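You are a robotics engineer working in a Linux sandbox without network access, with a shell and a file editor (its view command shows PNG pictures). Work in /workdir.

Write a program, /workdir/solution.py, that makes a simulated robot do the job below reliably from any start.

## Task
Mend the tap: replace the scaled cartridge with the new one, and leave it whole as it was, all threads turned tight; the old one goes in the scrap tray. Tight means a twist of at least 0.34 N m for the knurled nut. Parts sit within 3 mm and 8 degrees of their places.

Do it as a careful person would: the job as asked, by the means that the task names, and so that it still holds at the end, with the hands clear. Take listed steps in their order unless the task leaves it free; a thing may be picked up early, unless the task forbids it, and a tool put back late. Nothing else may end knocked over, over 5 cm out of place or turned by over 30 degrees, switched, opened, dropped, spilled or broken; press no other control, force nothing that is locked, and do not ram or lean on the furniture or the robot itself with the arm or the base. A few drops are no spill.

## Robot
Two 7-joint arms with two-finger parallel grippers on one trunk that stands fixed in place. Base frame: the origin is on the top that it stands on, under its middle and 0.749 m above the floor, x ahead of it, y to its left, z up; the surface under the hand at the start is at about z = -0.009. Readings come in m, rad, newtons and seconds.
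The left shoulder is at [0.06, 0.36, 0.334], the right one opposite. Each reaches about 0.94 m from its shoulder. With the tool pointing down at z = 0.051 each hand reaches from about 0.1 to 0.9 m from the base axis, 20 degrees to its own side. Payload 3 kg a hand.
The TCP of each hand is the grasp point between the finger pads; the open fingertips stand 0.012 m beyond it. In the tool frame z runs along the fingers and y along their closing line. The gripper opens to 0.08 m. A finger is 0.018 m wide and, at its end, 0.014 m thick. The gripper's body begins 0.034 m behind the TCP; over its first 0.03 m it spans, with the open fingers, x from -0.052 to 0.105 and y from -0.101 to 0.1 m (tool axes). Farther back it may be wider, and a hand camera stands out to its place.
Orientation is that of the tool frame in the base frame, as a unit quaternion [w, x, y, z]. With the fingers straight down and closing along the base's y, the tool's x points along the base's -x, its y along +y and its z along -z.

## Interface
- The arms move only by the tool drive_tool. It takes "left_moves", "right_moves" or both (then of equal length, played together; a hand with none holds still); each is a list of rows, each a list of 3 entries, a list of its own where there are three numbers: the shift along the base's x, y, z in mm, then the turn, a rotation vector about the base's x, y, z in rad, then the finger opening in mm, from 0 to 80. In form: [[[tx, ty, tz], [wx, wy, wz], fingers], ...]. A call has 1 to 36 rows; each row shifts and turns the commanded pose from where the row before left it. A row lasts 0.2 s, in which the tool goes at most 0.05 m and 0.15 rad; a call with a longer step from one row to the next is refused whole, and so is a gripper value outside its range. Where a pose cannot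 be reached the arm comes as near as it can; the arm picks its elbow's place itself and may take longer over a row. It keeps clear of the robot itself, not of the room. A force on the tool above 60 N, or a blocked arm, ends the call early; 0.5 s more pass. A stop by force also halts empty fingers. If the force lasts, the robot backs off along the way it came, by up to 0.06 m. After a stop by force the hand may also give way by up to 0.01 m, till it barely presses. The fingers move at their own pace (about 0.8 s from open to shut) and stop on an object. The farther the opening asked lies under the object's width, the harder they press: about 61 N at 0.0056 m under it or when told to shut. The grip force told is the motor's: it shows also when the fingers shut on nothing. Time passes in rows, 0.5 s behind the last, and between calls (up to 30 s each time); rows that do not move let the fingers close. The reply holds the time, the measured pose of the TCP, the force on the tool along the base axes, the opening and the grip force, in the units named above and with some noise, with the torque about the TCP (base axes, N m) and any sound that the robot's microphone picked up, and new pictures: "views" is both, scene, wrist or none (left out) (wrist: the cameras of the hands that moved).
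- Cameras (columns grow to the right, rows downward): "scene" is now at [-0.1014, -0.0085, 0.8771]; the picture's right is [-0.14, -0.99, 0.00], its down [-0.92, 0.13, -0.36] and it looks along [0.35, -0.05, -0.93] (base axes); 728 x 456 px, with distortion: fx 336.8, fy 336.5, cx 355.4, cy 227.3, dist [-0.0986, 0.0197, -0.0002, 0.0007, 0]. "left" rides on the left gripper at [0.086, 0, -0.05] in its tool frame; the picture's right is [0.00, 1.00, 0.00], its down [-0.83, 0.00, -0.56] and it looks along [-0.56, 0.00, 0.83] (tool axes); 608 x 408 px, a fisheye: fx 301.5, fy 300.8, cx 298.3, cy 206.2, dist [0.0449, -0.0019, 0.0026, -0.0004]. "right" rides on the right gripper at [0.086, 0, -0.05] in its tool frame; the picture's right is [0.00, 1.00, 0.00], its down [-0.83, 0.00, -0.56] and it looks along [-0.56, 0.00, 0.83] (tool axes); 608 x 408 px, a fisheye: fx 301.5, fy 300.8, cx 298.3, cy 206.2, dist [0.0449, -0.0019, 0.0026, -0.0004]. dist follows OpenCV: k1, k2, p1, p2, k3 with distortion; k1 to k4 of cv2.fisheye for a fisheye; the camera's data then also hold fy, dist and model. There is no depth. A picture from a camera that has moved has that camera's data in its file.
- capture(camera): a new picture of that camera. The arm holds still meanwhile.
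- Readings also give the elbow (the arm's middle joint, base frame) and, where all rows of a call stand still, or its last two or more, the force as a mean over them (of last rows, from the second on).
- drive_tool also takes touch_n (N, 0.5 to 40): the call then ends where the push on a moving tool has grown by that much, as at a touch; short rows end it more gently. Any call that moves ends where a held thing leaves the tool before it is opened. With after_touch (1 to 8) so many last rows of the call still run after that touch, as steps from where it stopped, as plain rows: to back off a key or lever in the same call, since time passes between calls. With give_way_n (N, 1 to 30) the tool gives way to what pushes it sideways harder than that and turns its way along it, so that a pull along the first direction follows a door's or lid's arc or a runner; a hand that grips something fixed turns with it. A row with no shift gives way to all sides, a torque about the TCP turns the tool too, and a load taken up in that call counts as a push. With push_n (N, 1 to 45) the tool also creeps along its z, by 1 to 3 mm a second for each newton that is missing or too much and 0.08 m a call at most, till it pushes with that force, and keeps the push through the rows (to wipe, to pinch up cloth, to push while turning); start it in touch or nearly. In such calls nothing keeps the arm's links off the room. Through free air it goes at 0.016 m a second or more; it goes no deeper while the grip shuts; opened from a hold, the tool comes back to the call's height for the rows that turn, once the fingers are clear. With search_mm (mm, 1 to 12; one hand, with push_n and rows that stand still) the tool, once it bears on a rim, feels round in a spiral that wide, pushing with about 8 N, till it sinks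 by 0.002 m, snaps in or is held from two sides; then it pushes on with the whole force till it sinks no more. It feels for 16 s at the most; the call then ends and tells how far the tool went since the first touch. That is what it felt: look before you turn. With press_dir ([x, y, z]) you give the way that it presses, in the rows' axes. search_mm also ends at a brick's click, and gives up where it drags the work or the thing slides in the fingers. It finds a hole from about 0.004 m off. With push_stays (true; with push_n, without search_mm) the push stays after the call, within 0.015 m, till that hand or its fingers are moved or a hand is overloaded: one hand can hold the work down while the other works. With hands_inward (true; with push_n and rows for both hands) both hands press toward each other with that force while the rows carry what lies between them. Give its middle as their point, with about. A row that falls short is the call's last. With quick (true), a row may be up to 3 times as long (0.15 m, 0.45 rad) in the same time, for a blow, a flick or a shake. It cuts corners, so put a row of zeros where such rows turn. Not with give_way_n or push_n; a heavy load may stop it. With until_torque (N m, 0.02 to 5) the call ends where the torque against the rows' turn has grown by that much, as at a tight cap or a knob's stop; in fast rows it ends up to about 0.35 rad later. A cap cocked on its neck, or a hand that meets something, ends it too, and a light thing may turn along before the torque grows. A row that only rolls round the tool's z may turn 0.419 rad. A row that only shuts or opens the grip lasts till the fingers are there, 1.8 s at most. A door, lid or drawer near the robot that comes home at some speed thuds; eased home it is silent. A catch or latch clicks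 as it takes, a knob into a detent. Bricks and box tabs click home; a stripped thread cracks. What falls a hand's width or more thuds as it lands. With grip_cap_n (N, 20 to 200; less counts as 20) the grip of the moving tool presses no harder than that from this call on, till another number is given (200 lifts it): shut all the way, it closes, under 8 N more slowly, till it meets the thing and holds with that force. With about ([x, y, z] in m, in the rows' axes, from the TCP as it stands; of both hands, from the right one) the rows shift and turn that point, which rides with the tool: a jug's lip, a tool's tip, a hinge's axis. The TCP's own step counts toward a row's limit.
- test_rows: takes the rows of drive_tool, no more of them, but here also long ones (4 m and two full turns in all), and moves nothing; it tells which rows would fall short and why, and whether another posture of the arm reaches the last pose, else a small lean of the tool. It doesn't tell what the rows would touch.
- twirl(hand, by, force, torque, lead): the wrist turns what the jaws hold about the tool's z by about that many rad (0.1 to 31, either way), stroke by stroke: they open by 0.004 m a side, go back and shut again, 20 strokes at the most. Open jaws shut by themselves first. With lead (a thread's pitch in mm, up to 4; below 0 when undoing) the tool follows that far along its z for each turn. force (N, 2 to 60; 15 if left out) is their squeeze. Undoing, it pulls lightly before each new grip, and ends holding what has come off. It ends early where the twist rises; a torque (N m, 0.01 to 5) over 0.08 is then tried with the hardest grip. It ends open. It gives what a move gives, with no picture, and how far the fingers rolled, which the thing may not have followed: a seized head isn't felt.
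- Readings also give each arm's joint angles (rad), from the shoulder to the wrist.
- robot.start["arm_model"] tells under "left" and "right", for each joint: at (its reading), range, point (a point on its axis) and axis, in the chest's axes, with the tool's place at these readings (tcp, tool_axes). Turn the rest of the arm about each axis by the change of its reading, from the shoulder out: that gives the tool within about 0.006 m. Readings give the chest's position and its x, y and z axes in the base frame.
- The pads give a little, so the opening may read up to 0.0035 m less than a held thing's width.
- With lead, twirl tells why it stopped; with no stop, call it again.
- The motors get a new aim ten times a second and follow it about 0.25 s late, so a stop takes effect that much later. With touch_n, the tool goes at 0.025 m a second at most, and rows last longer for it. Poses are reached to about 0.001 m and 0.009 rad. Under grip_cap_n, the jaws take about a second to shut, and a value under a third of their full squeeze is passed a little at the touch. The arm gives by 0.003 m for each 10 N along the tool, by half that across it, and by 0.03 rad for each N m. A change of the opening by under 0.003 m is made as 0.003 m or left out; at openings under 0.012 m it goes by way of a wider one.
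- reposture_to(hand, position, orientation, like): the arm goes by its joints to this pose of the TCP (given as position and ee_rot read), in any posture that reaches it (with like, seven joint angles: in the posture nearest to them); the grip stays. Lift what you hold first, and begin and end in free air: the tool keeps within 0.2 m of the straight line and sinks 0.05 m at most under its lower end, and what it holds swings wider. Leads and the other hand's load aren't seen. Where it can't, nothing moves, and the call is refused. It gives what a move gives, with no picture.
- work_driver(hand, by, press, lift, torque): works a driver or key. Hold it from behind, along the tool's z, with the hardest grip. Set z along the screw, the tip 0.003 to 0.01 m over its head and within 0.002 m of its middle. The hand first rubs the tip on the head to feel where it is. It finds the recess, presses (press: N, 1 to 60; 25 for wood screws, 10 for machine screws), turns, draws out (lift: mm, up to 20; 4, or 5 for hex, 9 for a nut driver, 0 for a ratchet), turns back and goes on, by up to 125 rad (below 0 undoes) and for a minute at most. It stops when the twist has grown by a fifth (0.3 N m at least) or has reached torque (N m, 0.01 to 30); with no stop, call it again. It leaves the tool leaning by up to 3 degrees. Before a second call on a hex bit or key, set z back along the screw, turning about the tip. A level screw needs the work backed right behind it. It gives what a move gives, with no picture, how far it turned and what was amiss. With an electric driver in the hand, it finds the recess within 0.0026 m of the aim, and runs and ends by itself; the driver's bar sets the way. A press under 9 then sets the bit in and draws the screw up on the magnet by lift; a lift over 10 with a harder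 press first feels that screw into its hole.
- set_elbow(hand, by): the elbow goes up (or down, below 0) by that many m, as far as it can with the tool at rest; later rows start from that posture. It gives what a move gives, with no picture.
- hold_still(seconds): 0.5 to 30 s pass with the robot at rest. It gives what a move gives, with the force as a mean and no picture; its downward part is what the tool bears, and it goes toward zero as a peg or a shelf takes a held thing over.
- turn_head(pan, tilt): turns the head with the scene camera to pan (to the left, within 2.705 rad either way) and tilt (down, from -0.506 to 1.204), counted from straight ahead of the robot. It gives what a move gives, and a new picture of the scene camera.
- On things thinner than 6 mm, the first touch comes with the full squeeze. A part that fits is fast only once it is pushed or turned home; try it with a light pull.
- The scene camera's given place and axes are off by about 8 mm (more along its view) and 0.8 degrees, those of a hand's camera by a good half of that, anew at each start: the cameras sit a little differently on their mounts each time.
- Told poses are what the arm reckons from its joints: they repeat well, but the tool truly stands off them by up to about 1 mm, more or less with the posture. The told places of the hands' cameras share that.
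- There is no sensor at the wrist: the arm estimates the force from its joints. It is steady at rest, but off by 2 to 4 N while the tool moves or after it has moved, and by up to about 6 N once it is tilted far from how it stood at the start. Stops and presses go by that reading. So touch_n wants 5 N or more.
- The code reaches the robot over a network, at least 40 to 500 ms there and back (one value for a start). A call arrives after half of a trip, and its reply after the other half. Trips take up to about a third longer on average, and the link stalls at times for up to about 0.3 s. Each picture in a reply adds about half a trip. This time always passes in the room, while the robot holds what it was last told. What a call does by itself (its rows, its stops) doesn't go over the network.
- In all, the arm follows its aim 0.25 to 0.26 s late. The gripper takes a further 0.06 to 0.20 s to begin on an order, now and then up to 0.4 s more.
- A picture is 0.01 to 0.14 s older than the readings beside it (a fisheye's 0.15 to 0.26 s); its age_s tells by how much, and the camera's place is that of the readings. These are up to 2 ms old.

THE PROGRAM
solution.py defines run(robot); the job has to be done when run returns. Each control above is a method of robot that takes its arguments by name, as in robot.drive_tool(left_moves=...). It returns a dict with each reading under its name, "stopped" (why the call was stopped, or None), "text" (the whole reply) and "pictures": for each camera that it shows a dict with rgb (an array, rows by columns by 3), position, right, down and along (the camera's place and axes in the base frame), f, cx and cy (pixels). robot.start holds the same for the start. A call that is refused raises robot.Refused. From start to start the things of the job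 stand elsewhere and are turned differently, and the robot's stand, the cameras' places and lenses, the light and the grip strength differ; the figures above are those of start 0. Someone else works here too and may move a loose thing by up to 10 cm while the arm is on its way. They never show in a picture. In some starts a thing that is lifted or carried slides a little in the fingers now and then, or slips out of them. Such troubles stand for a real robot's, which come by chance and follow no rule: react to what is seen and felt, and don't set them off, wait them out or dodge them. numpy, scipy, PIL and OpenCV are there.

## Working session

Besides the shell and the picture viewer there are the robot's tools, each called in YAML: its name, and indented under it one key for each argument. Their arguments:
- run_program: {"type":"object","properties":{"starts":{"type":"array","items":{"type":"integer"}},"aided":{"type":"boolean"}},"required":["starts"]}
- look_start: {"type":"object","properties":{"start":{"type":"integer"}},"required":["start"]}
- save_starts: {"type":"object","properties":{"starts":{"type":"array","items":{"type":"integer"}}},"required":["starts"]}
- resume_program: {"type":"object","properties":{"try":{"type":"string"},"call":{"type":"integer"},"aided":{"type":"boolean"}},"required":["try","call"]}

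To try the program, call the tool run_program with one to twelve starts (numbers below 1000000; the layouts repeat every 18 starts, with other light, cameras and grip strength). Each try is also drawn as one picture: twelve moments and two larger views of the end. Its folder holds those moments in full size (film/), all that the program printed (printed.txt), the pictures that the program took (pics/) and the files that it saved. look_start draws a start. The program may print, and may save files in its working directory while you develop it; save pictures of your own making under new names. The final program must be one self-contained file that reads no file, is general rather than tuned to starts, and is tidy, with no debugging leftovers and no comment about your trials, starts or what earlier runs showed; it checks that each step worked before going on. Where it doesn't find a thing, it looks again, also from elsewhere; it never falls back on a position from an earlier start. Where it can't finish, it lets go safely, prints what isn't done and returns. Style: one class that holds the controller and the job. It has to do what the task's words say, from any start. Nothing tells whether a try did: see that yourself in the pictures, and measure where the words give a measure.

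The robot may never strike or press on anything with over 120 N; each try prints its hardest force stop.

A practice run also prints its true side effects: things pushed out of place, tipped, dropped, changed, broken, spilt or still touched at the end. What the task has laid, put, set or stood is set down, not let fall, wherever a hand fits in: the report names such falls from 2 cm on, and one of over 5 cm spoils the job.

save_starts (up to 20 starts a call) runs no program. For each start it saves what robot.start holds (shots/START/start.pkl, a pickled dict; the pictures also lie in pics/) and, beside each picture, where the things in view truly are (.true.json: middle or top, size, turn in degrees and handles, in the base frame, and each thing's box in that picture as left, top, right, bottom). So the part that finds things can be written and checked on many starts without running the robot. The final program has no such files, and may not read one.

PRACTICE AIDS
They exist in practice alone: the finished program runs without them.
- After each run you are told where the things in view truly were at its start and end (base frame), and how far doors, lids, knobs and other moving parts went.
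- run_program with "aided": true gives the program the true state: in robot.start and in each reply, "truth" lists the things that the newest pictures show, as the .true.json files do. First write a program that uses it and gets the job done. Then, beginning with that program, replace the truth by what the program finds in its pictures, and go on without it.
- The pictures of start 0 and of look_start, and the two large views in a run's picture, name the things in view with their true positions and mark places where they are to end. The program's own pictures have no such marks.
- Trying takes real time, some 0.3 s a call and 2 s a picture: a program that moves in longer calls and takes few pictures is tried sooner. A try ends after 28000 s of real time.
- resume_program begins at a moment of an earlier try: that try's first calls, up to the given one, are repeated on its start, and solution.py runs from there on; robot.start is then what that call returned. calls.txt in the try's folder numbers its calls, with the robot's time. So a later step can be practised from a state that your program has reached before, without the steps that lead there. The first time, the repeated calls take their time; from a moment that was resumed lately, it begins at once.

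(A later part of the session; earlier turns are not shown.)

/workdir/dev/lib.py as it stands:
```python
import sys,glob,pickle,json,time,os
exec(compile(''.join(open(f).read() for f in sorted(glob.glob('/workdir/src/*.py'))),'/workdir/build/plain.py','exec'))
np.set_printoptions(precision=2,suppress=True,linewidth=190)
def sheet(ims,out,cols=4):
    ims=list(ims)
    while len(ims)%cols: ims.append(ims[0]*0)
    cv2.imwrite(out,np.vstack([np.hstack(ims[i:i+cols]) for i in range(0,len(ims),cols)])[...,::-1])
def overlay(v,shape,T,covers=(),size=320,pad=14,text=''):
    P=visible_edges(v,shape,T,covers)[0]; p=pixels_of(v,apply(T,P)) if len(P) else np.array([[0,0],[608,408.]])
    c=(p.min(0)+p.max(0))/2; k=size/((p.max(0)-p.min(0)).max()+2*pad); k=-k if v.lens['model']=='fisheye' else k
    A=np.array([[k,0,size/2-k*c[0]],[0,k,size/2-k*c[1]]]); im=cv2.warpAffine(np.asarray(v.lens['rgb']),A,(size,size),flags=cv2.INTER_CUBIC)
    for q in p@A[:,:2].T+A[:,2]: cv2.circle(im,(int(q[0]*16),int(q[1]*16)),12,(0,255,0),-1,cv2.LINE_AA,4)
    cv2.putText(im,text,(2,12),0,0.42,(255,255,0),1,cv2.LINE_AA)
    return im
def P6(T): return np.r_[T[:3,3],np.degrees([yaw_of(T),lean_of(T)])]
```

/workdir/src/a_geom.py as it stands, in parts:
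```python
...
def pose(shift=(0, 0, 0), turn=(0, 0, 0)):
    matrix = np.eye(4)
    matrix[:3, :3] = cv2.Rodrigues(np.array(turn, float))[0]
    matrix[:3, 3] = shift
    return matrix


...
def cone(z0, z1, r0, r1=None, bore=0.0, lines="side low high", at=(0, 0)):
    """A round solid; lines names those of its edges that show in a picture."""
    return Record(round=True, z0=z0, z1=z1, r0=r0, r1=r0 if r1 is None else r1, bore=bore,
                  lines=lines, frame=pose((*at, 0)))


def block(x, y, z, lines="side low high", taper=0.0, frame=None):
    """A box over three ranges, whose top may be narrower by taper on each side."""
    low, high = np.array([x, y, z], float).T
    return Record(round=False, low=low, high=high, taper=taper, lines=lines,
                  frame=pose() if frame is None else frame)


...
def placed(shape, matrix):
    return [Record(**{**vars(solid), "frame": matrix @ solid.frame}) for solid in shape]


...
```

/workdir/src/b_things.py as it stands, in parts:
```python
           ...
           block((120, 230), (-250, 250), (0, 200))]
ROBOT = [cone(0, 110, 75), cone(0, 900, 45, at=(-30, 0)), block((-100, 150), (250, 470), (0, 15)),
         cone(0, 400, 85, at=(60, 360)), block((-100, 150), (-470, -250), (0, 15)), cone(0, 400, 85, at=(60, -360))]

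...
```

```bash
        return view

    def lookouts(self, near):
        """Views of the table from above, first round a point and then all over."""
        spots = sorted(itertools.product((260, 480), (-330, -80, 170)), key=lambda spot: np.hypot(*(spot - near[:2])))
        for spot, roll in itertools.product([near[:2], *spots], (-1.4, 0.9)):
            point = np.array([*spot, 330.0])
            if any(self.travel(tool_pose(point - drop * UP, easy_heading(point) + roll, -0.4), 80) for drop in (90, 0)):
                yield self.look()

    def scene_views(self):
        """Views of the table by the head's camera, which turns for each further one."""
        yield view_of(self.robot.capture(camera="scene")["pictures"]["scene"])
        for pan, tilt in ((0, 1.1), (0.4, 1.0), (-0.4, 1.0)):
            self.reading = self.robot.turn_head(pan=pan, tilt=tilt)
            yield view_of(self.reading["pictures"]["scene"])

    def survey(self):
        """Finds the things roughly from the head, then measures the tap with the hand's camera."""
        self.park_left_arm()
        whole = BOARD + BODY + placed(DOME, pose((0, 0, 93.35))) + placed(LEVER, pose((0, 0, 140.2), (0, 0.04, 0)))
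        for self.scene in self.scene_views():
            board, self.leaflet = find_board(table_map(self.scene, 15)), find_leaflet(table_map(self.scene, -5))
            if board is not None and self.leaflet is not None:
                break
        else:
            raise RuntimeError("the tap and its leaflet are not to be seen")
        places = [board @ pose((0, 0, -5), (0, 0, yaw)) @ pose((-10, 0, 0)) for yaw in np.radians(range(0, 360, 4))]
        _, rough = match(self.scene, scaled(whole, 1.04), places, [(40, 0, 0), (0, 40, 0)])
        self.place_tap(rough, self.scale)
        self.measure_whole_tap(whole)
        seen, _ = fit_pose([self.scene], scaled(whole, self.scale), raised(rough, self.site[2, 3] - rough[2, 3]),
                           (8, 8, 0.1, 0.001, 0.001, 0.05))
        self.scene.camera = shifted(self.scene.camera, self.site[:3, 3] - seen[:3, 3])
        self.map_table()

    def place_tap(self, site, scale):
        self.site, self.scale = site, scale
        for part, sized in zip(self.parts, parts_at(scale)):
            part.shape, part.seat, part.width, part.height = sized.shape, sized.seat, sized.width, sized.height
            if part.where == "tap" and part is not self.new:
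                part.pose = raised(site, part.seat)

    def views_of_tap(self, height, rolls):
        for roll in rolls:
            point = self.site[:3, 3] + (175 * self.scale + height) * UP
            if self.travel(tool_pose(point, easy_heading(point) + roll), 80):
                yield self.look()

    def refine_tap(self, reaches):
        self.mount, site, scale, support = calibrate(self.sightings, self.mount, self.site, self.scale, reaches)
        self.place_tap(site, scale)
        if support < 0.35:
            raise RuntimeError("the tap's edges don't show where they should")

    def measure_whole_tap(self, whole):
        for view in self.views_of_tap(70, (-1.7, -0.8, 0.6)):
            places = [turned(self.site, (yaw + flip) * UP) for yaw in np.radians(range(-8, 9, 2)) for flip in (0, np.pi)]
            score, site, scale = max(((*match(view, scaled(whole, scale), places, [(32, 0, 0), (0, 32, 0)]), scale)
                                      for scale in np.arange(0.93, 1.18, 0.03)), key=lambda entry: entry[0])
            if score > 0.3:
                break
        else:
            raise RuntimeError("the hand's camera does not find the tap")
        self.place_tap(site, scale)
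        for view in itertools.chain([view], self.views_of_tap(45, (-0.9, 0.3, 1.4))):
            self.sightings.append((view, whole))
            self.refine_tap((9, 5, 3, 2))

    def measure_open_tap(self):
        """Measures again, now that the matt parts show the tap's axis."""
        stack = [solid for part in (self.old, self.nut, self.ring) for solid in placed(part.shape, pose(part.seat * UP))]
        shape = BOARD + BODY + scaled(stack, 1 / self.scale)
        self.sightings += [(view, shape) for view in self.views_of_tap(18, (-1.6, 1.5))]
        self.refine_tap((4, 2.5, 2))

    def map_table(self):
        """Notes where leaflet, tray and new cartridge stand, and how much room there is at each spot."""
        table = table_map(self.scene, self.site[2, 3])
        leaflet = find_leaflet(table)
        self.leaflet = raised(self.leaflet if leaflet is None else leaflet, self.site[2, 3])
        self.room = MAP_STEP * cv2.distanceTransform(cv2.medianBlur(table.bare.astype(np.uint8), 3), cv2.DIST_L2, 5)
        self.spot_tray(self.scene)
        self.new.where = "lost"
        self.spot(self.new, self.scene)

    def spot_tray(self, view):
        rough = find_tray(table_map(view, self.site[2, 3] + 20))
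        if rough is None:
            return False
        rough = raised(rough, self.site[2, 3])
        places = [turned(rough, yaw * UP) for yaw in np.radians(range(0, 180, 4))]
        self.tray = None
        covers = self.obstacles()
        _, self.tray = max((match(view, scaled(TRAY_RIM, size), places, [(20, 0, 0), (0, 20, 0)], covers)
                            for size in (0.97, 1.03)), key=lambda entry: entry[0])
        return True

    def ground_at(self, point):
        """What lies under a point, and at what height."""
        table = self.site[2, 3]
        if distance(placed(scaled(BOARD[:1], self.scale), self.site), np.array([*point[:2], table + 9])) < 0:
            return "board", table + BOARD[0].high[2] * self.scale
        if self.tray is not None and distance(placed(TRAY_RIM, self.tray), np.array([*point[:2], table + 9])) < 0:
            return "tray", table + 4
        return "table", table

    def sight(self, part, view):
        """Looks for a part close to where it is thought to be, and notes where it is."""
        covers = self.obstacles([part])
        if part.where == "tap":
            _, place = match(view, part.shape, [part.pose], [7 * UP], covers)
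            spread = (0.4, 0.4, 2, 0.02, 0.02, 0.03)
        else:
            yaws = np.arange(0, part.period, 0.1) if part.period else [0]
            _, place = match(view, part.shape, [turned(part.pose, yaw * UP) for yaw in yaws],
                             [(16, 0, 0), (0, 16, 0)], covers)
            spread = (3, 3, 0.3, 0.003, 0.003, 0.1 if part.period else 0.001)
        place, support = fit_pose([view], part.shape, place, spread, covers)
        if support > 0.33:
            part.pose = place
        return support > 0.33

    def spot(self, part, view):
        """Looks for a lost part all over a view, and notes where it seems to be."""
        height = self.site[2, 3] + 15
        table, covers = table_map(view, height), self.obstacles([part])
        known = sample(silhouette(view, covers, 2).astype(np.float32), pixels_of(view, MAP + height * UP)) > 0.5
        likeness = np.exp(-((table.red - part.colour[0]) ** 2 + (table.warmth - part.colour[1]) ** 2) / 0.3 ** 2)
        odd = cv2.GaussianBlur((likeness * (table.seen & ~table.bare & ~known)).astype(np.float32), (0, 0), 3)
        point = MAP.reshape(-1, 3)[odd.argmax()]
        if odd.max() < 0.1:
            return False
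        where, ground = self.ground_at(point)
        yaws = np.arange(0, part.period, 0.2) if part.period else [0]
        _, part.pose = match(view, part.shape, [pose(point + ground * UP, yaw * UP) for yaw in yaws],
                             [(20, 0, 0), (0, 20, 0)], covers)
        part.where = where
        return True

    def search(self, part):
        near = (self.site if part.pose is None else part.pose)[:3, 3]
        if not any(self.spot(part, view) for view in self.lookouts(near)):
            raise RuntimeError(f"the {part.name} is not to be seen")

    def check_grip(self):
        """Measures how the held part lies in the fingers now."""
        part, view = self.held, self.look()
        tool = view.tool
        start = tool @ self.in_hand
        places = [turned(start, angle * tool[:3, 1], tool[:3, 3]) for angle in np.radians(range(-24, 25, 3))]
        _, other = match(view, part.shape, places, [9 * tool[:3, 0], 9 * tool[:3, 2]])
        spread = (2, 0.3, 2, 0.005, 0.05, 0.03 if part is self.lever else 0.001)
        (kept, support), (slid, rival) = (fit_pose([view], part.shape, place, spread, frame=tool) for place in (start, other))
        self.in_hand = inverse(tool) @ (slid if rival > support + 0.03 else kept)

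    # ------------------------------------------------------------ handling

    def bring(self, part, goal):
        """Takes a part from wherever it is to the table, the tray or its seat in the tap."""
        misses = 0
        for _ in range(10):
            try:
                if not self.held:
                    self.pick(part)
                self.lift_clear()
                if goal == "tap" and self.in_hand[2, 2] < -0.97 and misses < 4:
                    misses += 1
                    self.insert(part)
                else:
                    misses = 0
                    self.set_down(part, "table" if goal == "tap" else goal)
                if part.where == goal:
                    return
            except RuntimeError as trouble:
                print(f"Trying again: {trouble}")
        raise RuntimeError(f"the {part.name} could not be brought to the {goal}")

    def lowest_grip(self):
        """The height under which the palm would meet the cartridge's stem."""
        return self.site[2, 3] + STEM_TOP * self.scale - PALM + 1.2

    def grips(self, part):
        """Poses of the tool that would hold the part where it is, the best first."""
        options = []
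        for (rank, spin), pitch in itertools.product(enumerate(part.spins), (0, 0.35, -0.35, 0.7, -0.7)):
            dip = FINGERTIP * (np.cos(pitch) - 1) + 9 * abs(np.sin(pitch))
            tool = part.pose @ tool_pose((0, 0, part.height + dip), spin, pitch)
            if part.where == "tap":
                tool = tool_pose((*self.site[:2, 3], max(tool[2, 3], self.lowest_grip())), heading_of(tool))
            if within_reach(tool) and not (pitch and part.where == "tap"):
                cost = 8 * abs(pitch) + abs(roll_of(tool) + 0.3) + (0.6 * rank if part is self.lever else 0)
                options.append((cost, tool))
        return [tool for _, tool in sorted(options, key=lambda option: option[0])]

    def gap_for(self, part):
        return min(part.width + 24, 80)

    def go_above(self, part):
        """Takes the open hand over a part and gives the pose in which to grip it."""
        stack = [other for other in self.parts if other.where == part.where == "tap"] or [part]
        for grip in self.grips(part):
            above = raised(grip, 62)
            if self.is_clear(line(grip, above, 15), self.gap_for(part), 4, stack):
                here = self.measured()
                if apart(here, above) < 6 and np.linalg.norm(turn_between(here, above)) < 0.12:
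                    return grip, True
                if self.travel(above, self.gap_for(part), [grip]):
                    return grip, False
        raise RuntimeError(f"the hand can't get at the {part.name}")

    def approach(self, part):
        """Brings the hand over a part till a fresh picture shows it right below."""
        seen = False
        for _ in range(8):
            if part.where == "lost":
                self.search(part)
            grip, there = self.go_above(part)
            if seen and there:
                return grip
            seen = self.sight(part, self.look())
            if not seen:
                part.where = "lost"
        raise RuntimeError(f"the {part.name} is not where it seemed to be")

    def pick(self, part):
        grip = self.approach(part)
        self.move(raised(grip, 48))
        if self.lower(grip, step=5) > 3:
            self.rise(50)
            raise RuntimeError(f"the hand met something on its way down to the {part.name}")
        self.set_fingers(0, grip_cap_n=part.squeeze)
        if abs(self.width() - part.width) > 3:
            self.set_fingers(self.gap_for(part))
            self.rise(50)
            raise RuntimeError(f"the fingers missed the {part.name}")
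        place = part.pose
        if part is self.nut and part.where == "tap":
            place = self.unscrew()
        self.held, self.in_hand, part.where = part, inverse(self.measured()) @ place, "hand"

    def lift_clear(self):
        """Lifts the held part off its ground, or over the top of the tap if it is on or in that."""
        foot = apply(self.measured() @ self.in_hand, skin(self.held.shape))
        level = self.ground_at(foot.mean(0))[1] + 30
        if np.hypot(*(foot.mean(0) - self.site[:3, 3])[:2]) < 50:
            has_stem = "tap" in (self.old.where, self.new.where)
            level = self.site[2, 3] + (STEM_TOP if has_stem else BODY[1].z1) * self.scale + 18
        self.rise(level - foot[:, 2].min())
        return level

    def let_go(self, where):
        """Opens the fingers and sees that the part stays behind."""
        part, self.held = self.held, None
        part.where = where
        if where != "tap":
            part.pose = pose((*part.pose[:2, 3], self.ground_at(part.pose[:3, 3])[1]), yaw_of(part.pose) * UP)
        self.set_fingers(self.gap_for(part))
        self.rise(14)
        seen = self.sight(part, self.look())
        self.rise(48)
        if not seen and not self.sight(part, self.look()):
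            part.where = "lost"
            raise RuntimeError(f"the {part.name} is not where it was let go")

    def free_spots(self):
        """Points of the table where a part can wait, the handiest first."""
        points, room = MAP[::4, ::4].reshape(-1, 3) + self.site[2, 3] * UP, self.room[::4, ::4].ravel()
        room = np.minimum(room + 10, distance(self.obstacles(), points + 5 * UP))
        reach, left = (np.hypot(*(points - SHOULDER * [1, side, 1])[:, :2].T) for side in (1, -1))
        usable = (room > 50) & (reach > 335) & (reach < 690) & (left > 280) & (points[:, 0] > 170) & (points[:, 0] < 580)
        cost = np.linalg.norm(points - self.site[:3, 3], axis=1) - 3 * np.minimum(room, 80)
        spots = []
        for point in points[usable][np.argsort(cost[usable])]:
            if all(np.linalg.norm(point - other) > 40 for other in spots):
                spots.append(point)
        return spots[:25]

    def tray_spots(self):
        return apply(self.tray, [(x, y, 4) for x in (0, 25, -25) for y in (0, 13, -13)])

    def carry_over(self, spots):
        """Takes the held part over the first of the spots where the hand fits; gives the pose it is to stand in."""
        for spot in spots:
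            places = [pose(spot, yaw * UP) for yaw in np.radians(range(0, 360, 20))]
            for place in sorted(places, key=lambda place: abs(roll_of(place @ inverse(self.in_hand)) + 0.3)):
                tool = place @ inverse(self.in_hand)
                if (within_reach(tool) and self.is_clear(line(tool, raised(tool, 62), 20), self.gap_for(self.held), 10)
                        and self.travel(raised(tool, 45), onward=[tool])):
                    return place
        raise RuntimeError(f"there is no place to set the {self.held.name} down")

    def set_down(self, part, where):
        place = self.carry_over(self.tray_spots() if where == "tray" else self.free_spots())
        self.check_grip()
        tool = place @ inverse(self.in_hand)
        self.move(raised(tool, 12), 12)
        if self.lower(tool, beyond=8) > 6:
            raise RuntimeError(f"something is in the way under the {part.name}")
        self.let_go(where)

    def insert(self, part):
        """Takes the held part over the tap and feels it down into its seat."""
        has_stem = "tap" in (self.old.where, self.new.where)
        lift = (STEM_TOP if has_stem else BODY[1].z1) * self.scale + 18 - part.seat
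        twist = next(part.twists)
        yaws = np.arange(0, 6.2, part.period) if part.period else np.radians([0, 40, -40, 90, -90, 180])
        seats = [self.site @ pose(part.seat * UP, (yaw + twist) * UP) for yaw in yaws]
        for seat in sorted(seats, key=lambda seat: abs(roll_of(seat @ inverse(self.in_hand))) > 2):
            tool = seat @ inverse(self.in_hand)
            if self.is_clear([tool], self.gap_for(part), 4, self.parts, False) and self.travel(raised(tool, lift), onward=[tool]):
                break
        else:
            raise RuntimeError(f"the hand can't bring the {part.name} to the tap in this grip")
        self.check_grip()
        landing = THREAD_LENGTH * self.scale if part is self.nut else 0
        tool = raised(seat, landing) @ inverse(self.in_hand)
        self.move(raised(tool, lift - landing - 12))
        gap = self.lower(tool, beyond=3)
        for _ in range(3):
            self.drive(screw_rows(0, 0, 0) * 3, push_n=part.push, search_mm=4, press_dir=[0, 0, -1])
            before, gap = gap, self.measured()[2, 3] - tool[2, 3]
            if gap < 2 or gap > before - 1:
                break
        if gap > 3:
            raise RuntimeError(f"the {part.name} stopped {gap:.0f} mm over its seat")
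        if part is self.nut:
            self.tighten()
        self.let_go("tap")
        if part.pose[2, 3] > seat[2, 3] + 1.5:
            raise RuntimeError(f"the {part.name} is not down in its seat")

    # ------------------------------------------------------------ the nut

    def stroke(self):
        """The headings between which the hand can turn the nut without meeting anything."""
        point = np.array([*self.site[:2, 3], self.lowest_grip()])
        headings = easy_heading(point) + np.linspace(-1.75, 1.75, 15)
        clear = [self.is_clear([tool_pose(point, heading)], 70, 8, self.parts, False) for heading in headings]
        runs = [[heading for heading, _ in run] for free, run in itertools.groupby(zip(headings, clear), lambda e: e[1]) if free]
        widest = max(runs, key=len, default=[])
        if len(widest) < 3:
            raise RuntimeError("there is no room to turn the nut")
        return widest[0], widest[-1]

    def regrip_nut(self, heading, height):
        """Lets the nut go, turns the hand to the heading and grips again; gives the torque read with open fingers."""
        gap = self.nut.width + 11
        tool = self.measured()
        grip = tool_pose((*self.site[:2, 3], self.lowest_grip() + height), heading)
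        self.drive(screw_rows(0, 0, gap) + screw_rows(roll_of(grip) - roll_of(tool), grip[2, 3] - tool[2, 3] + 1, gap))
        self.move(grip)
        idle = self.reading["right_wrist_torque"][2]
        self.set_fingers(0, grip_cap_n=self.nut.squeeze)
        if abs(self.width() - self.nut.width) > 3:
            raise RuntimeError("the fingers missed the nut")
        return idle

    def unscrew(self):
        """Turns the nut back, stroke by stroke, till it follows a light pull; gives its pose."""
        first, last = self.stroke()
        lead = THREAD_PITCH * (last - first) / (2 * np.pi)
        for _ in range(int(2.5 * THREAD_LENGTH / lead)):
            self.regrip_nut(first, 0)
            self.drive(screw_rows(last - first, lead, 0, 0.3))
            before = self.measured()[2, 3]
            self.drive(screw_rows(0, 3.5, 0))
            risen = self.measured()[2, 3] - before
            if risen > 2.5:
                return raised(self.site, self.nut.seat + THREAD_LENGTH * self.scale + risen)
            self.drive(screw_rows(0, -3.5, 0))
        self.set_fingers(self.gap_for(self.nut))
        raise RuntimeError("the nut does not come off")

    def tighten(self):
        """Turns the nut down, stroke by stroke, till it bears well over the twist asked for."""
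        nut, self.held = self.held, None
        nut.where, nut.pose = "tap", raised(self.site, nut.seat)
        last, first = self.stroke()
        lead = THREAD_PITCH * (first - last) / (2 * np.pi)
        for count in range(int(2.5 * THREAD_LENGTH / lead)):
            idle = self.regrip_nut(first, max(THREAD_LENGTH - count * lead, lead))
            rows = screw_rows(0, -1, 0) + screw_rows(last - first, -lead, 0, 0.12)
            if self.drive(rows, until_torque=0.55):
                self.drive(screw_rows(0, 1, 0))
                continue
            torques = []
            while len(torques) < 7 and max(torques, default=0) < 0.8:
                self.drive(screw_rows(-0.05, 0, 0))
                torques.append(self.reading["right_wrist_torque"][2] - idle)
            if max(torques) > 0.55:
                print(f"The nut bears {max(torques):.2f} N m")
                self.held, self.in_hand = nut, inverse(self.measured()) @ nut.pose
                return
        self.set_fingers(self.gap_for(nut))
        raise RuntimeError("the nut does not get tight")


def run(robot):
    TapMender(robot).work()
EOF
python3 - <<'EOF'
import re
s=open('/workdir/src/b_things.py').read()
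s=s.replace('TRAY = [block((-66','TRAY_RIM = [block((-62.5, 62.5), (-48, 48), (0, 27), "high")]\nTRAY = [block((-66')
open('/workdir/src/b_things.py','w').write(s)
s=open('/workdir/src/a_geom.py').read().replace('import re\n','')
open('/workdir/src/a_geom.py','w').write(s)
EOF
cat > dev/wrap.py <<'EOF'


# ================= development logging (not part of the final program)
import pickle as _pk, time as _tm, traceback as _tb, sys as _sys
np.set_printoptions(precision=2, suppress=True, linewidth=200)
_S = Record(n=0, job=None, truth={}, fits=[], hook=None)
def _p6(T): return np.r_[T[:3, 3], np.degrees([yaw_of(T), lean_of(T)])].round(1).tolist()
class _Spy:
    def __init__(s, r): s._r = r; s.start = r.start; s.Refused = r.Refused
    def __getattr__(s, name):
        f = getattr(s._r, name)
        def call(**kw):
            r = f(**kw)
            who = '>'.join(x.name for x in _tb.extract_stack() if hasattr(TapMender, x.name) and x.name not in ('work', 'drive', 'bring'))
            extra = [l[:150] for l in r['text'].split('\n') if l and not l.startswith(('left_', 'right_', 'chest', 'head', 'clock', 'truth', 'left joints', 'right joints', 'stops so far', 'picture', 'right:', 'scene:'))]
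            extra = [e.split('; the commanded')[0].replace('(right hand)', '') for e in extra]
            if name == 'test_rows':
                if 'every row' not in r['text']: print('   test', who, extra)
            elif 'right_position' in r:
                w, x, y, z = r['right_ee_rot']; T = pose(1000 * np.array(r['right_position']), Rotation.from_quat([x, y, z, w]).as_rotvec())
                print('%6.1f %s %s h%.1f l%.1f F%s Tz%.2f w%.1f %s' % (r['clock'], who, T[:3, 3].round(1).tolist(), np.degrees(heading_of(T)), 180 - np.degrees(lean_of(T)), r['right_force'], r['right_wrist_torque'][2], 1000 * r['right_gripper_width'], extra or ''))
            if r.get('truth'): _S.truth = {t['name']: t for t in r['truth'] if isinstance(t, dict)}
            _sys.stdout.flush()
            return r
        return call
_view_of, _fit_pose, _match, _calibrate, _look = view_of, fit_pose, match, calibrate, TapMender.look
def view_of(p):
    v = _view_of(p); v.n = _S.n; _S.n += 1
    if p['model'] != 'fisheye': _dump(v)
    return v
def _dump(v):
    j = _S.job
    st = {k: getattr(j, k) for k in ('mount', 'site', 'scale', 'tray', 'leaflet', 'in_hand', 'room')}
    st['parts'] = [(p.pose, p.where) for p in j.parts]
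    who = [x.name for x in _tb.extract_stack() if hasattr(TapMender, x.name)]
    _pk.dump(dict(pic=v.lens, tool=getattr(v, 'tool', None), opening=getattr(v, 'opening', None), state=st, truth=_S.truth, who=who, part=getattr(_S, 'part', None)), open('v%03d.pkl' % v.n, 'wb'))
def _look2(s): v = _look(s); _dump(v); return v
TapMender.look = _look2
_NAMES = {'lever': 'tap lever', 'stop ring': 'scald stop ring', 'old cartridge': 'scaled cartridge'}
def _name(shape): return next((p.name for p in _S.job.parts if p.shape is shape), '?')
def match(view, shape, *a, **k):
    r = _match(view, shape, *a, **k); print('   match v%d %s %.2f %s' % (view.n, _name(shape), r[0], _p6(r[1]))); return r
def fit_pose(views, shape, start, spread, covers=(), **k):
    r = _fit_pose(views, shape, start, spread, covers, **k); n = _name(shape); t = _S.truth.get(_NAMES.get(n, n))
    print('   fit v%d %s %.2f %s' % (views[0].n, n, r[1], _p6(r[0])), ('TRUE', t['centre'], t['foot_top_z'][0], t['yaw'], t['tilt']) if t else '')
    _S.fits.append((views[0].n, n, shape, r[0], r[1], views[0].camera)); _pk.dump(_S.fits, open('fits.pkl', 'wb')); return r
def calibrate(*a):
    r = _calibrate(*a); d = inverse(CAMERA_MOUNT) @ r[0]
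    print('   CAL mount', r[0][:3, 3] - CAMERA_MOUNT[:3, 3], np.degrees(turn_between(pose(), d)), 'site', np.r_[r[1][:3, 3], np.degrees(yaw_of(r[1]))], 'scale %.4f support %.2f' % r[2:]); return r
_cg, _bring = TapMender.check_grip, TapMender.bring
def _cg2(s):
    a = s.in_hand; r = _cg(s); b = s.in_hand
    print('   GRIP %s moved %s turned %s' % (s.held.name, (b @ inverse(a))[:3, 3], np.degrees(turn_between(a, b)))); return r
TapMender.check_grip = _cg2
def _bring2(s, part, goal): _S.part = part.name; return _bring(s, part, goal)
TapMender.bring = _bring2
def run(robot):
    t = _tm.process_time(); _S.job = TapMender(_Spy(robot))
    (_S.hook or TapMender.work)(_S.job)
    print('cpu %.0f s, pictures %d' % (_tm.process_time() - t, _S.n))
EOF
cat > mk <<'EOF'
#!/bin/bash
# mk [final | extra.py]
cd /workdir; cat src/*.py > build/plain.py
if [ "$1" = final ]; then cp build/plain.py solution.py; else cat build/plain.py dev/wrap.py $1 > solution.py; fi
python3 -c "import ast;ast.parse(open('solution.py').read())" && wc -l build/plain.py
EOF
chmod +x mk; ./mk; cat > dev/t1.py <<'EOF'
from lib import *
print(CAMERA_MOUNT)
whole = BOARD + BODY + placed(DOME, pose((0, 0, 93.35))) + placed(LEVER, pose((0, 0, 140.2), (0, 0.04, 0)))
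ims=[]
for i in sorted(map(int,os.listdir('shots'))):
    st=pickle.load(open(f'shots/{i}/start.pkl','rb')); v=view_of(st['pictures']['scene']); t={x['name']:x for x in json.load(open(f'shots/{i}/pics/000_scene.true.json'))['things']}
    TP=lambda n,k='centre': pose(np.array(t[n][k])*[1000,1000,0],(0,0,np.radians(t[n]['yaw'])))
    t0=time.time(); board=find_board(table_map(v,15))
    places = [board @ pose((0, 0, -5), (0, 0, yaw)) @ pose((-10, 0, 0)) for yaw in np.radians(range(0, 360, 4))]
    sc, rough = match(v, scaled(whole, 1.04), places, [(40, 0, 0), (0, 40, 0)])
    z=t['mixer tap leaflet']['foot_top_z'][0]*1000; site=raised(TP('dome cover'),z); s=(t['dome cover']['foot_top_z'][1]*1000-z)/138.4
    j=TapMender(Record(start=st)); j.place_tap(site,s); j.scene=v; j.leaflet=find_leaflet(table_map(v,-5))
    seen,sup=fit_pose([v],scaled(whole,s),raised(rough,z-rough[2,3]),(8,8,.1,.001,.001,.05)); v.camera=shifted(v.camera,site[:3,3]-seen[:3,3]); j.map_table()
    E=lambda A,B: None if A is None else np.r_[(inverse(B)@A)[:2,3],np.degrees(wrapped(yaw_of(A)-yaw_of(B)))].round()
    print(i,round(sc,2),round(sup,2),E(rough,site),E(j.tray,TP('scrap','top')),E(j.new.pose,TP('new cartridge')),E(j.leaflet,TP('mixer tap leaflet')@pose(turn=(0,0,np.pi/2))@pose((-t['mixer tap leaflet']['size'][1]*500,0,0))),round(time.time()-t0,1))
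    im=v.lens['rgb'].copy(); m=silhouette(v,j.obstacles(),0); im[m]=im[m]*0.7+[70,0,0]
    for k,p in enumerate(j.free_spots()[:8]): cv2.putText(im,str(k),tuple(map(int,pixels_of(v,p)+[-4,4])),0,0.4,(255,255,0))
    ims.append(im[40:340,160:560])
sheet(ims[:16],'pics/a.png')
EOF
python3 dev/t1.py
```

```text
1147 build/plain.py
[[  0.    -0.83  -0.56  86.2 ]
 [  1.     0.     0.     0.25]
 [  0.    -0.56   0.83 -50.65]
 [  0.     0.     0.     1.  ]]
0 0.53 0.71 [-11.  -0.   1.] [  -3.   -7. -180.] None [-0. -4.  1.] 7.2
1 0.56 0.74 [-14. -15.  -1.] [  -2.    1. -178.] None [-2.  6.  0.] 7.2
2 0.54 0.71 [7. 9. 4.] [   3.   -3. -180.] None [ 5. -8.  1.] 7.4
3 0.57 0.7 [ 3.  2. -3.] [   5.   -6. -179.] None [  2. -11.   1.] 6.9
4 0.55 0.64 [ 3. -2.  0.] [ -4.   0. 179.] None [-3. -3.  0.] 7.2
5 0.5 0.63 [ 1. -1.  3.] [   3.   -6. -177.] None [ 2. -5.  0.] 7.1
6 0.57 0.68 [-9. 13.  1.] [ -1.  -4. 179.] [ 3.  5. 69.] [  5. -12.   0.] 7.7
7 0.53 0.71 [-0.  7. -2.] [   1.    2. -177.] None [ 3. -4.  2.] 6.9
8 0.5 0.76 [ 1. -5.  3.] [   0.    0. -179.] None [2. 2. 1.] 6.5
9 0.55 0.77 [-4. -6. -1.] [  -3.   -7. -180.] None [ 1. -2.  0.] 6.7
10 0.59 0.68 [10.  3. -2.] [-11.   0.  -2.] None [-3. -8.  0.] 6.5
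11 0.55 0.69 [ 3. 15. -2.] [   2.  -10. -180.] None [5. 1. 0.] 6.6
12 0.55 0.74 [ -8. -14.   1.] [  -5.   -5. -177.] None [-9. -7. -2.] 6.6
13 0.55 0.67 [-13.   5.   1.] [   4.    0. -179.] None [-2.  6.  2.] 6.6
14 0.47 0.73 [-8.  2.  3.] [  -1.   -0. -178.] None [ 3. 20.  0.] 6.5
15 0.55 0.65 [-18.   2.   3.] [  -4.    0. -180.] None [-4.  2.  1.] 6.6
16 0.53 0.64 [6. 2. 3.] [   2.   -5. -180.] None [2. 1. 0.] 6.8
17 0.54 0.71 [-8.  7. -1.] [ -3.  -1. 179.] [ -3.   3. -41.] [-0. -2.  0.] 7.5
```

View /workdir/pics/a.png

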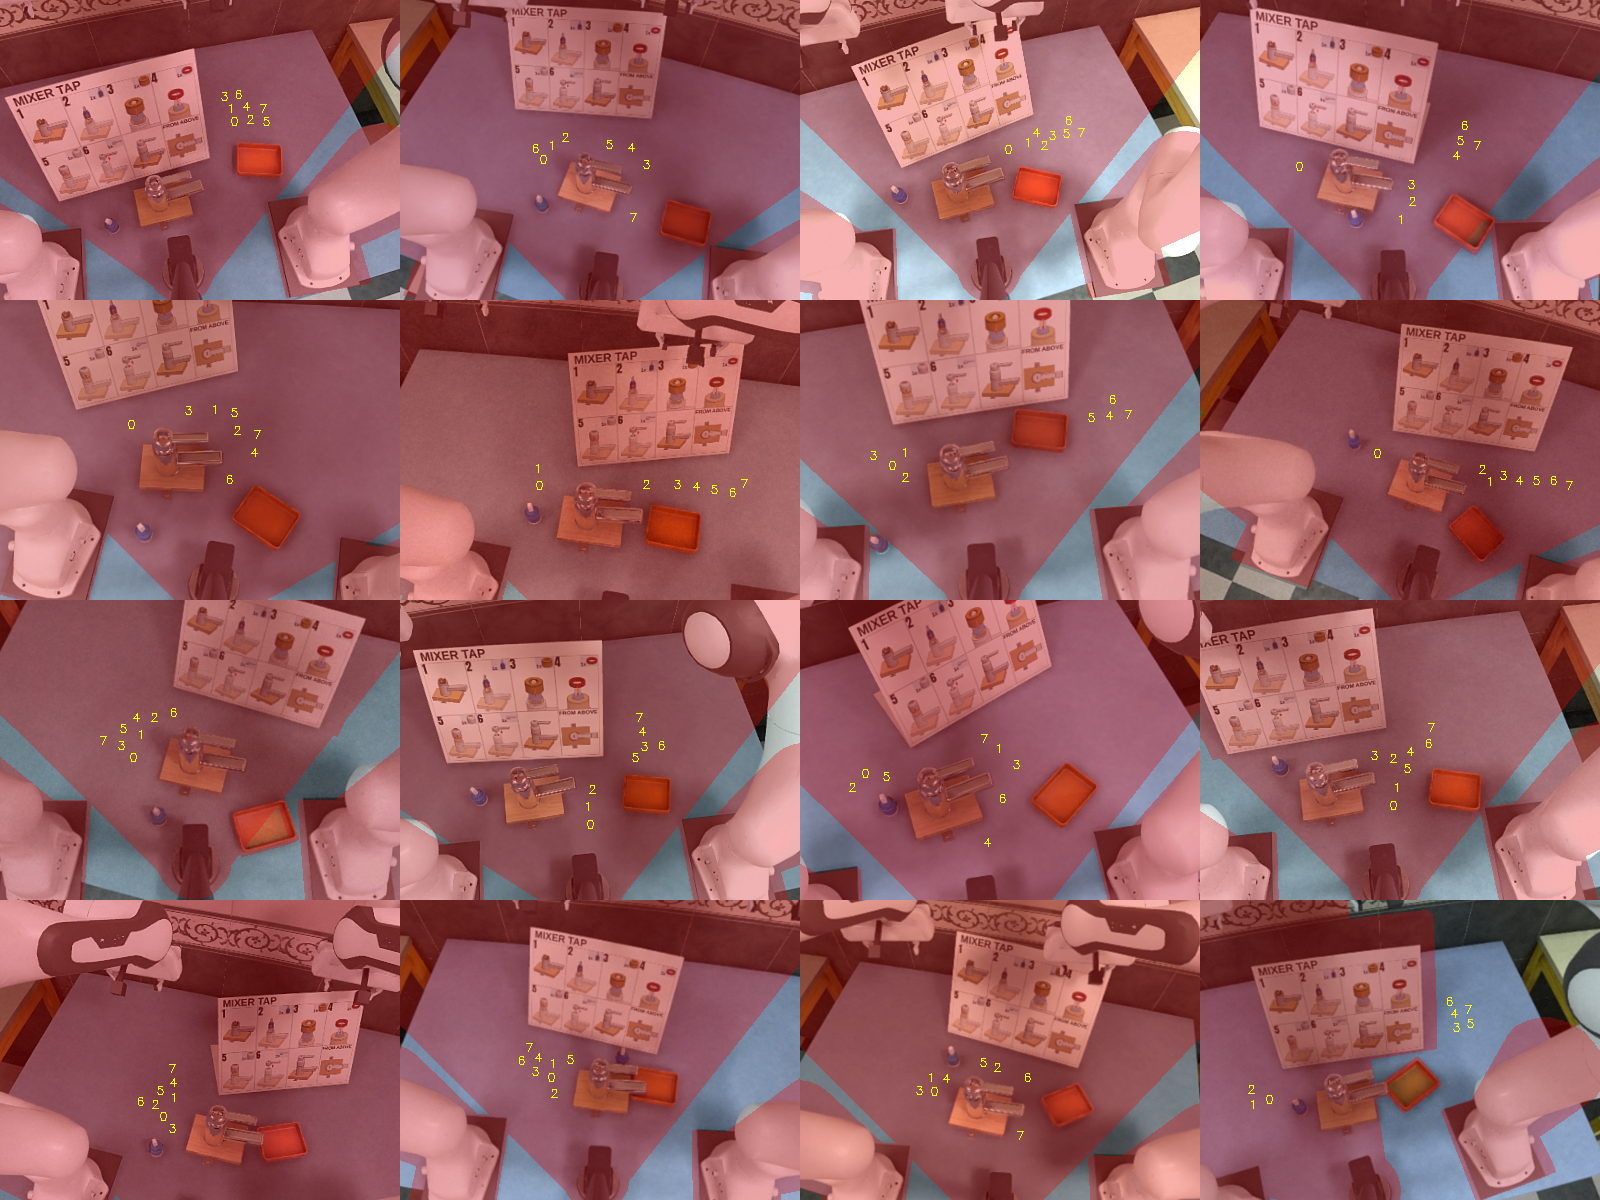

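```bash
cd /workdir && python3 - <<'EOF'
def sub(f,a,b):
    s=open(f).read(); assert s.count(a)==1,(f,a,s.count(a)); open(f,'w').write(s.replace(a,b))
sub('src/b_things.py','''ROBOT = [cone(0, 110, 75), cone(0, 900, 45, at=(-30, 0)), block((-100, 150), (250, 470), (0, 15)),
         cone(0, 400, 85, at=(60, 360)), block((-100, 150), (-470, -250), (0, 15)), cone(0, 400, 85, at=(60, -360))]''',
'''ROBOT = [cone(0, 90, 58), block((-40, 65), (-30, 30), (60, 140)), *placed([cone(0, 500, 40)], pose(turn=(0, -0.1, 0))),
         block((-100, 150), (250, 470), (0, 15)), cone(0, 400, 85, at=(60, 360)),
         block((-100, 150), (-470, -250), (0, 15)), cone(0, 400, 85, at=(60, -360))]''')
sub('src/e_job.py','(likeness * (table.seen & ~table.bare & ~known))','(likeness * (table.seen & ~table.bare) * (1 - 0.85 * known))')
EOF
cat > dev/ed.py <<'EOF'
def sub(f,a,b,n=1):
    f='/workdir/'+f; s=open(f).read(); assert s.count(a)==n,(f,a,s.count(a)); open(f,'w').write(s.replace(a,b))
def swap(f,name,new):
    """replace a def (module level or method) by name"""
    import ast
    f='/workdir/'+f; s=open(f).read(); L=s.split('\n'); n=[x for x in ast.walk(ast.parse(s)) if isinstance(x,ast.FunctionDef) and x.name==name]; assert len(n)==1,(name,len(n))
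    L[n[0].lineno-1:n[0].end_lineno+(0 if new.strip() else 1)]=new.strip('\n').split('\n') if new.strip() else []; open(f,'w').write('\n'.join(L))
EOF
python3 dev/t1.py | cut -d']' -f3 | tr '\n' ' '; ./mk
```

```text
     [  2.   1. 126.  [  1.   1. -98.  [   1.    1. -119.  [ -3.   2. 109.  [ -4.   1. -91.  [-3.  4. 91.  [ 3.  5. 69.  [ -3.  -0. 174.  [-0. -1.  8.  [ -0.  -3. -82.  [ 5.  2. 38.  [ 2.  2. 37.  [  4.  -5. -31.  [ -3.  -0. -15.  [ -5.   1. 113.  [ -1.  -1. 128.  [ 2. -4. 61.  [  0.   2. 159. 1148 build/plain.py
```

run_program:
  starts: [1]
  aided: true

```text
start 1: the program ran to its end; ended at 266 s after 137 calls; force stops 0; side effects: none; picture: runs/017_start1/film.png
truly, at the start (base frame, m): new cartridge middle [0.193, 0.189, 0.029], turned 167.0 degrees; tap lever middle [0.263, 0.049, 0.147], turned -99.0 degrees; dome cover middle [0.269, 0.082, 0.106], turned -99.0 degrees; scrap top [0.203, -0.19, -0.005], turned -98.0 degrees; mixer tap leaflet middle [0.597, 0.141, 0.121], turned -86.0 degrees
truly, at the end (base frame, m): new cartridge middle [0.193, 0.189, 0.029], turned 167.0 degrees; scald stop ring middle [0.404, 0.03, -0.005], turned -160.0 degrees; tap lever middle [0.349, 0.186, 0.008], turned -59.0 degrees; knurled nut middle [0.428, 0.104, 0.004], turned -178.0 degrees; dome cover middle [0.363, -0.072, 0.013], turned -100.0 degrees; scaled cartridge middle [0.204, -0.057, 0.029], turned -100.0 degrees; scrap top [0.203, -0.19, -0.005], turned -98.0 degrees; scrap tray middle [0.203, -0.19, 0.004], turned -98.0 degrees
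no place to set the old cartridge down
Trying again: there is no place to set the old cartridge down
Trying again: there is no place to set the old cartridge down
Trying again: there is no place to set the old cartridge down
Trying again: there is no place to set the old cartridge down
Trying again: there is no place to set the old cartridge down
Trying again: there is no place to set the old cartridge down
Trying again: there is no place to set the old cartridge down
Trying again: there is no place to set the old cartridge down
Trying again: there is no place to set the old cartridge down
Giving up: the old cartridge could not be brought to the tray. Not done: put the old cartridge in the scrap tray; put the new cartridge in; screw the knurled nut tight; put the stop ring on; press the dome cover on; put the lever on
 247.9 withdraw>set_down>carry_over>travel [204.2, -54.9, 98.7] h79.9 l0.9 F[-0.3, -1.0, -0.7] Tz0.27 w9.6 
 248.9 withdraw>set_down>check_grip>look [204.4, -54.7, 99.1] h79.9 l0.9 F[-0.2, -0.9, -0.8] Tz0.27 w9.6 
   match v20 old cartridge 0.44 [204.3, -56.5, 36.5, -100.2, 0.5]
   fit v20 old cartridge 0.60 [204.3, -56.2, 36.7, -100.2, 1.1] ('TRUE', [0.204, -0.056, 0.074], 0.035, -100.0, 1)
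   fit v20 old cartridge 0.60 [204.3, -56.2, 36.7, -100.2, 1.1] ('TRUE', [0.204, -0.056, 0.074], 0.035, -100.0, 1)
   GRIP old cartridge moved [ 1.05 -0.16 -0.18] turned [-0.23 -1.23  0.  ]
 250.7 withdraw>set_down>move [204.7, -53.7, 65.1] h80.0 l2.0 F[-1.1, -2.2, 0.6] Tz0.22 w9.6 
 252.7 withdraw>set_down>lower>move [205.0, -53.8, 54.7] h80.0 l2.4 F[-1.9, -1.3, -0.1] Tz0.00 w9.6 ['stopped in row 6 : the force on the tool changed by as much as was asked']
 254.1 withdraw>set_down>let_go>set_fingers [205.0, -53.8, 54.7] h80.0 l2.4 F[-1.6, -1.1, -0.2] Tz0.00 w33.7 
 255.2 withdraw>set_down>let_go>rise>move [204.7, -53.7, 69.2] h80.0 l2.3 F[0.8, -0.3, 0.0] Tz0.06 w33.7 
 256.2 withdraw>set_down>let_go>look [204.6, -53.6, 69.2] h80.0 l2.3 F[0.8, -0.2, -0.1] Tz0.05 w33.7 
   match v21 old cartridge 0.48 [204.2, -57.9, -8.8, 77.7, 0.0]
   fit v21 old cartridge 0.60 [204.0, -57.9, -8.5, 80.0, 0.1] ('TRUE', [0.204, -0.057, 0.029], -0.009, -100.0, 0)
 260.0 withdraw>set_down>let_go>rise>move [204.6, -53.2, 117.4] h80.0 l2.2 F[-0.8, -1.5, -0.6] Tz0.06 w33.7 
 261.4 withdraw>set_fingers [204.6, -53.3, 117.1] h80.0 l2.3 F[-0.4, -1.5, -0.5] Tz0.05 w79.9 
 265.6 withdraw>rise>move [204.4, -53.6, 319.1] h80.0 l2.2 F[0.3, -1.8, -0.2] Tz0.01 w79.9 
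cpu 27 s, pictures 22
```

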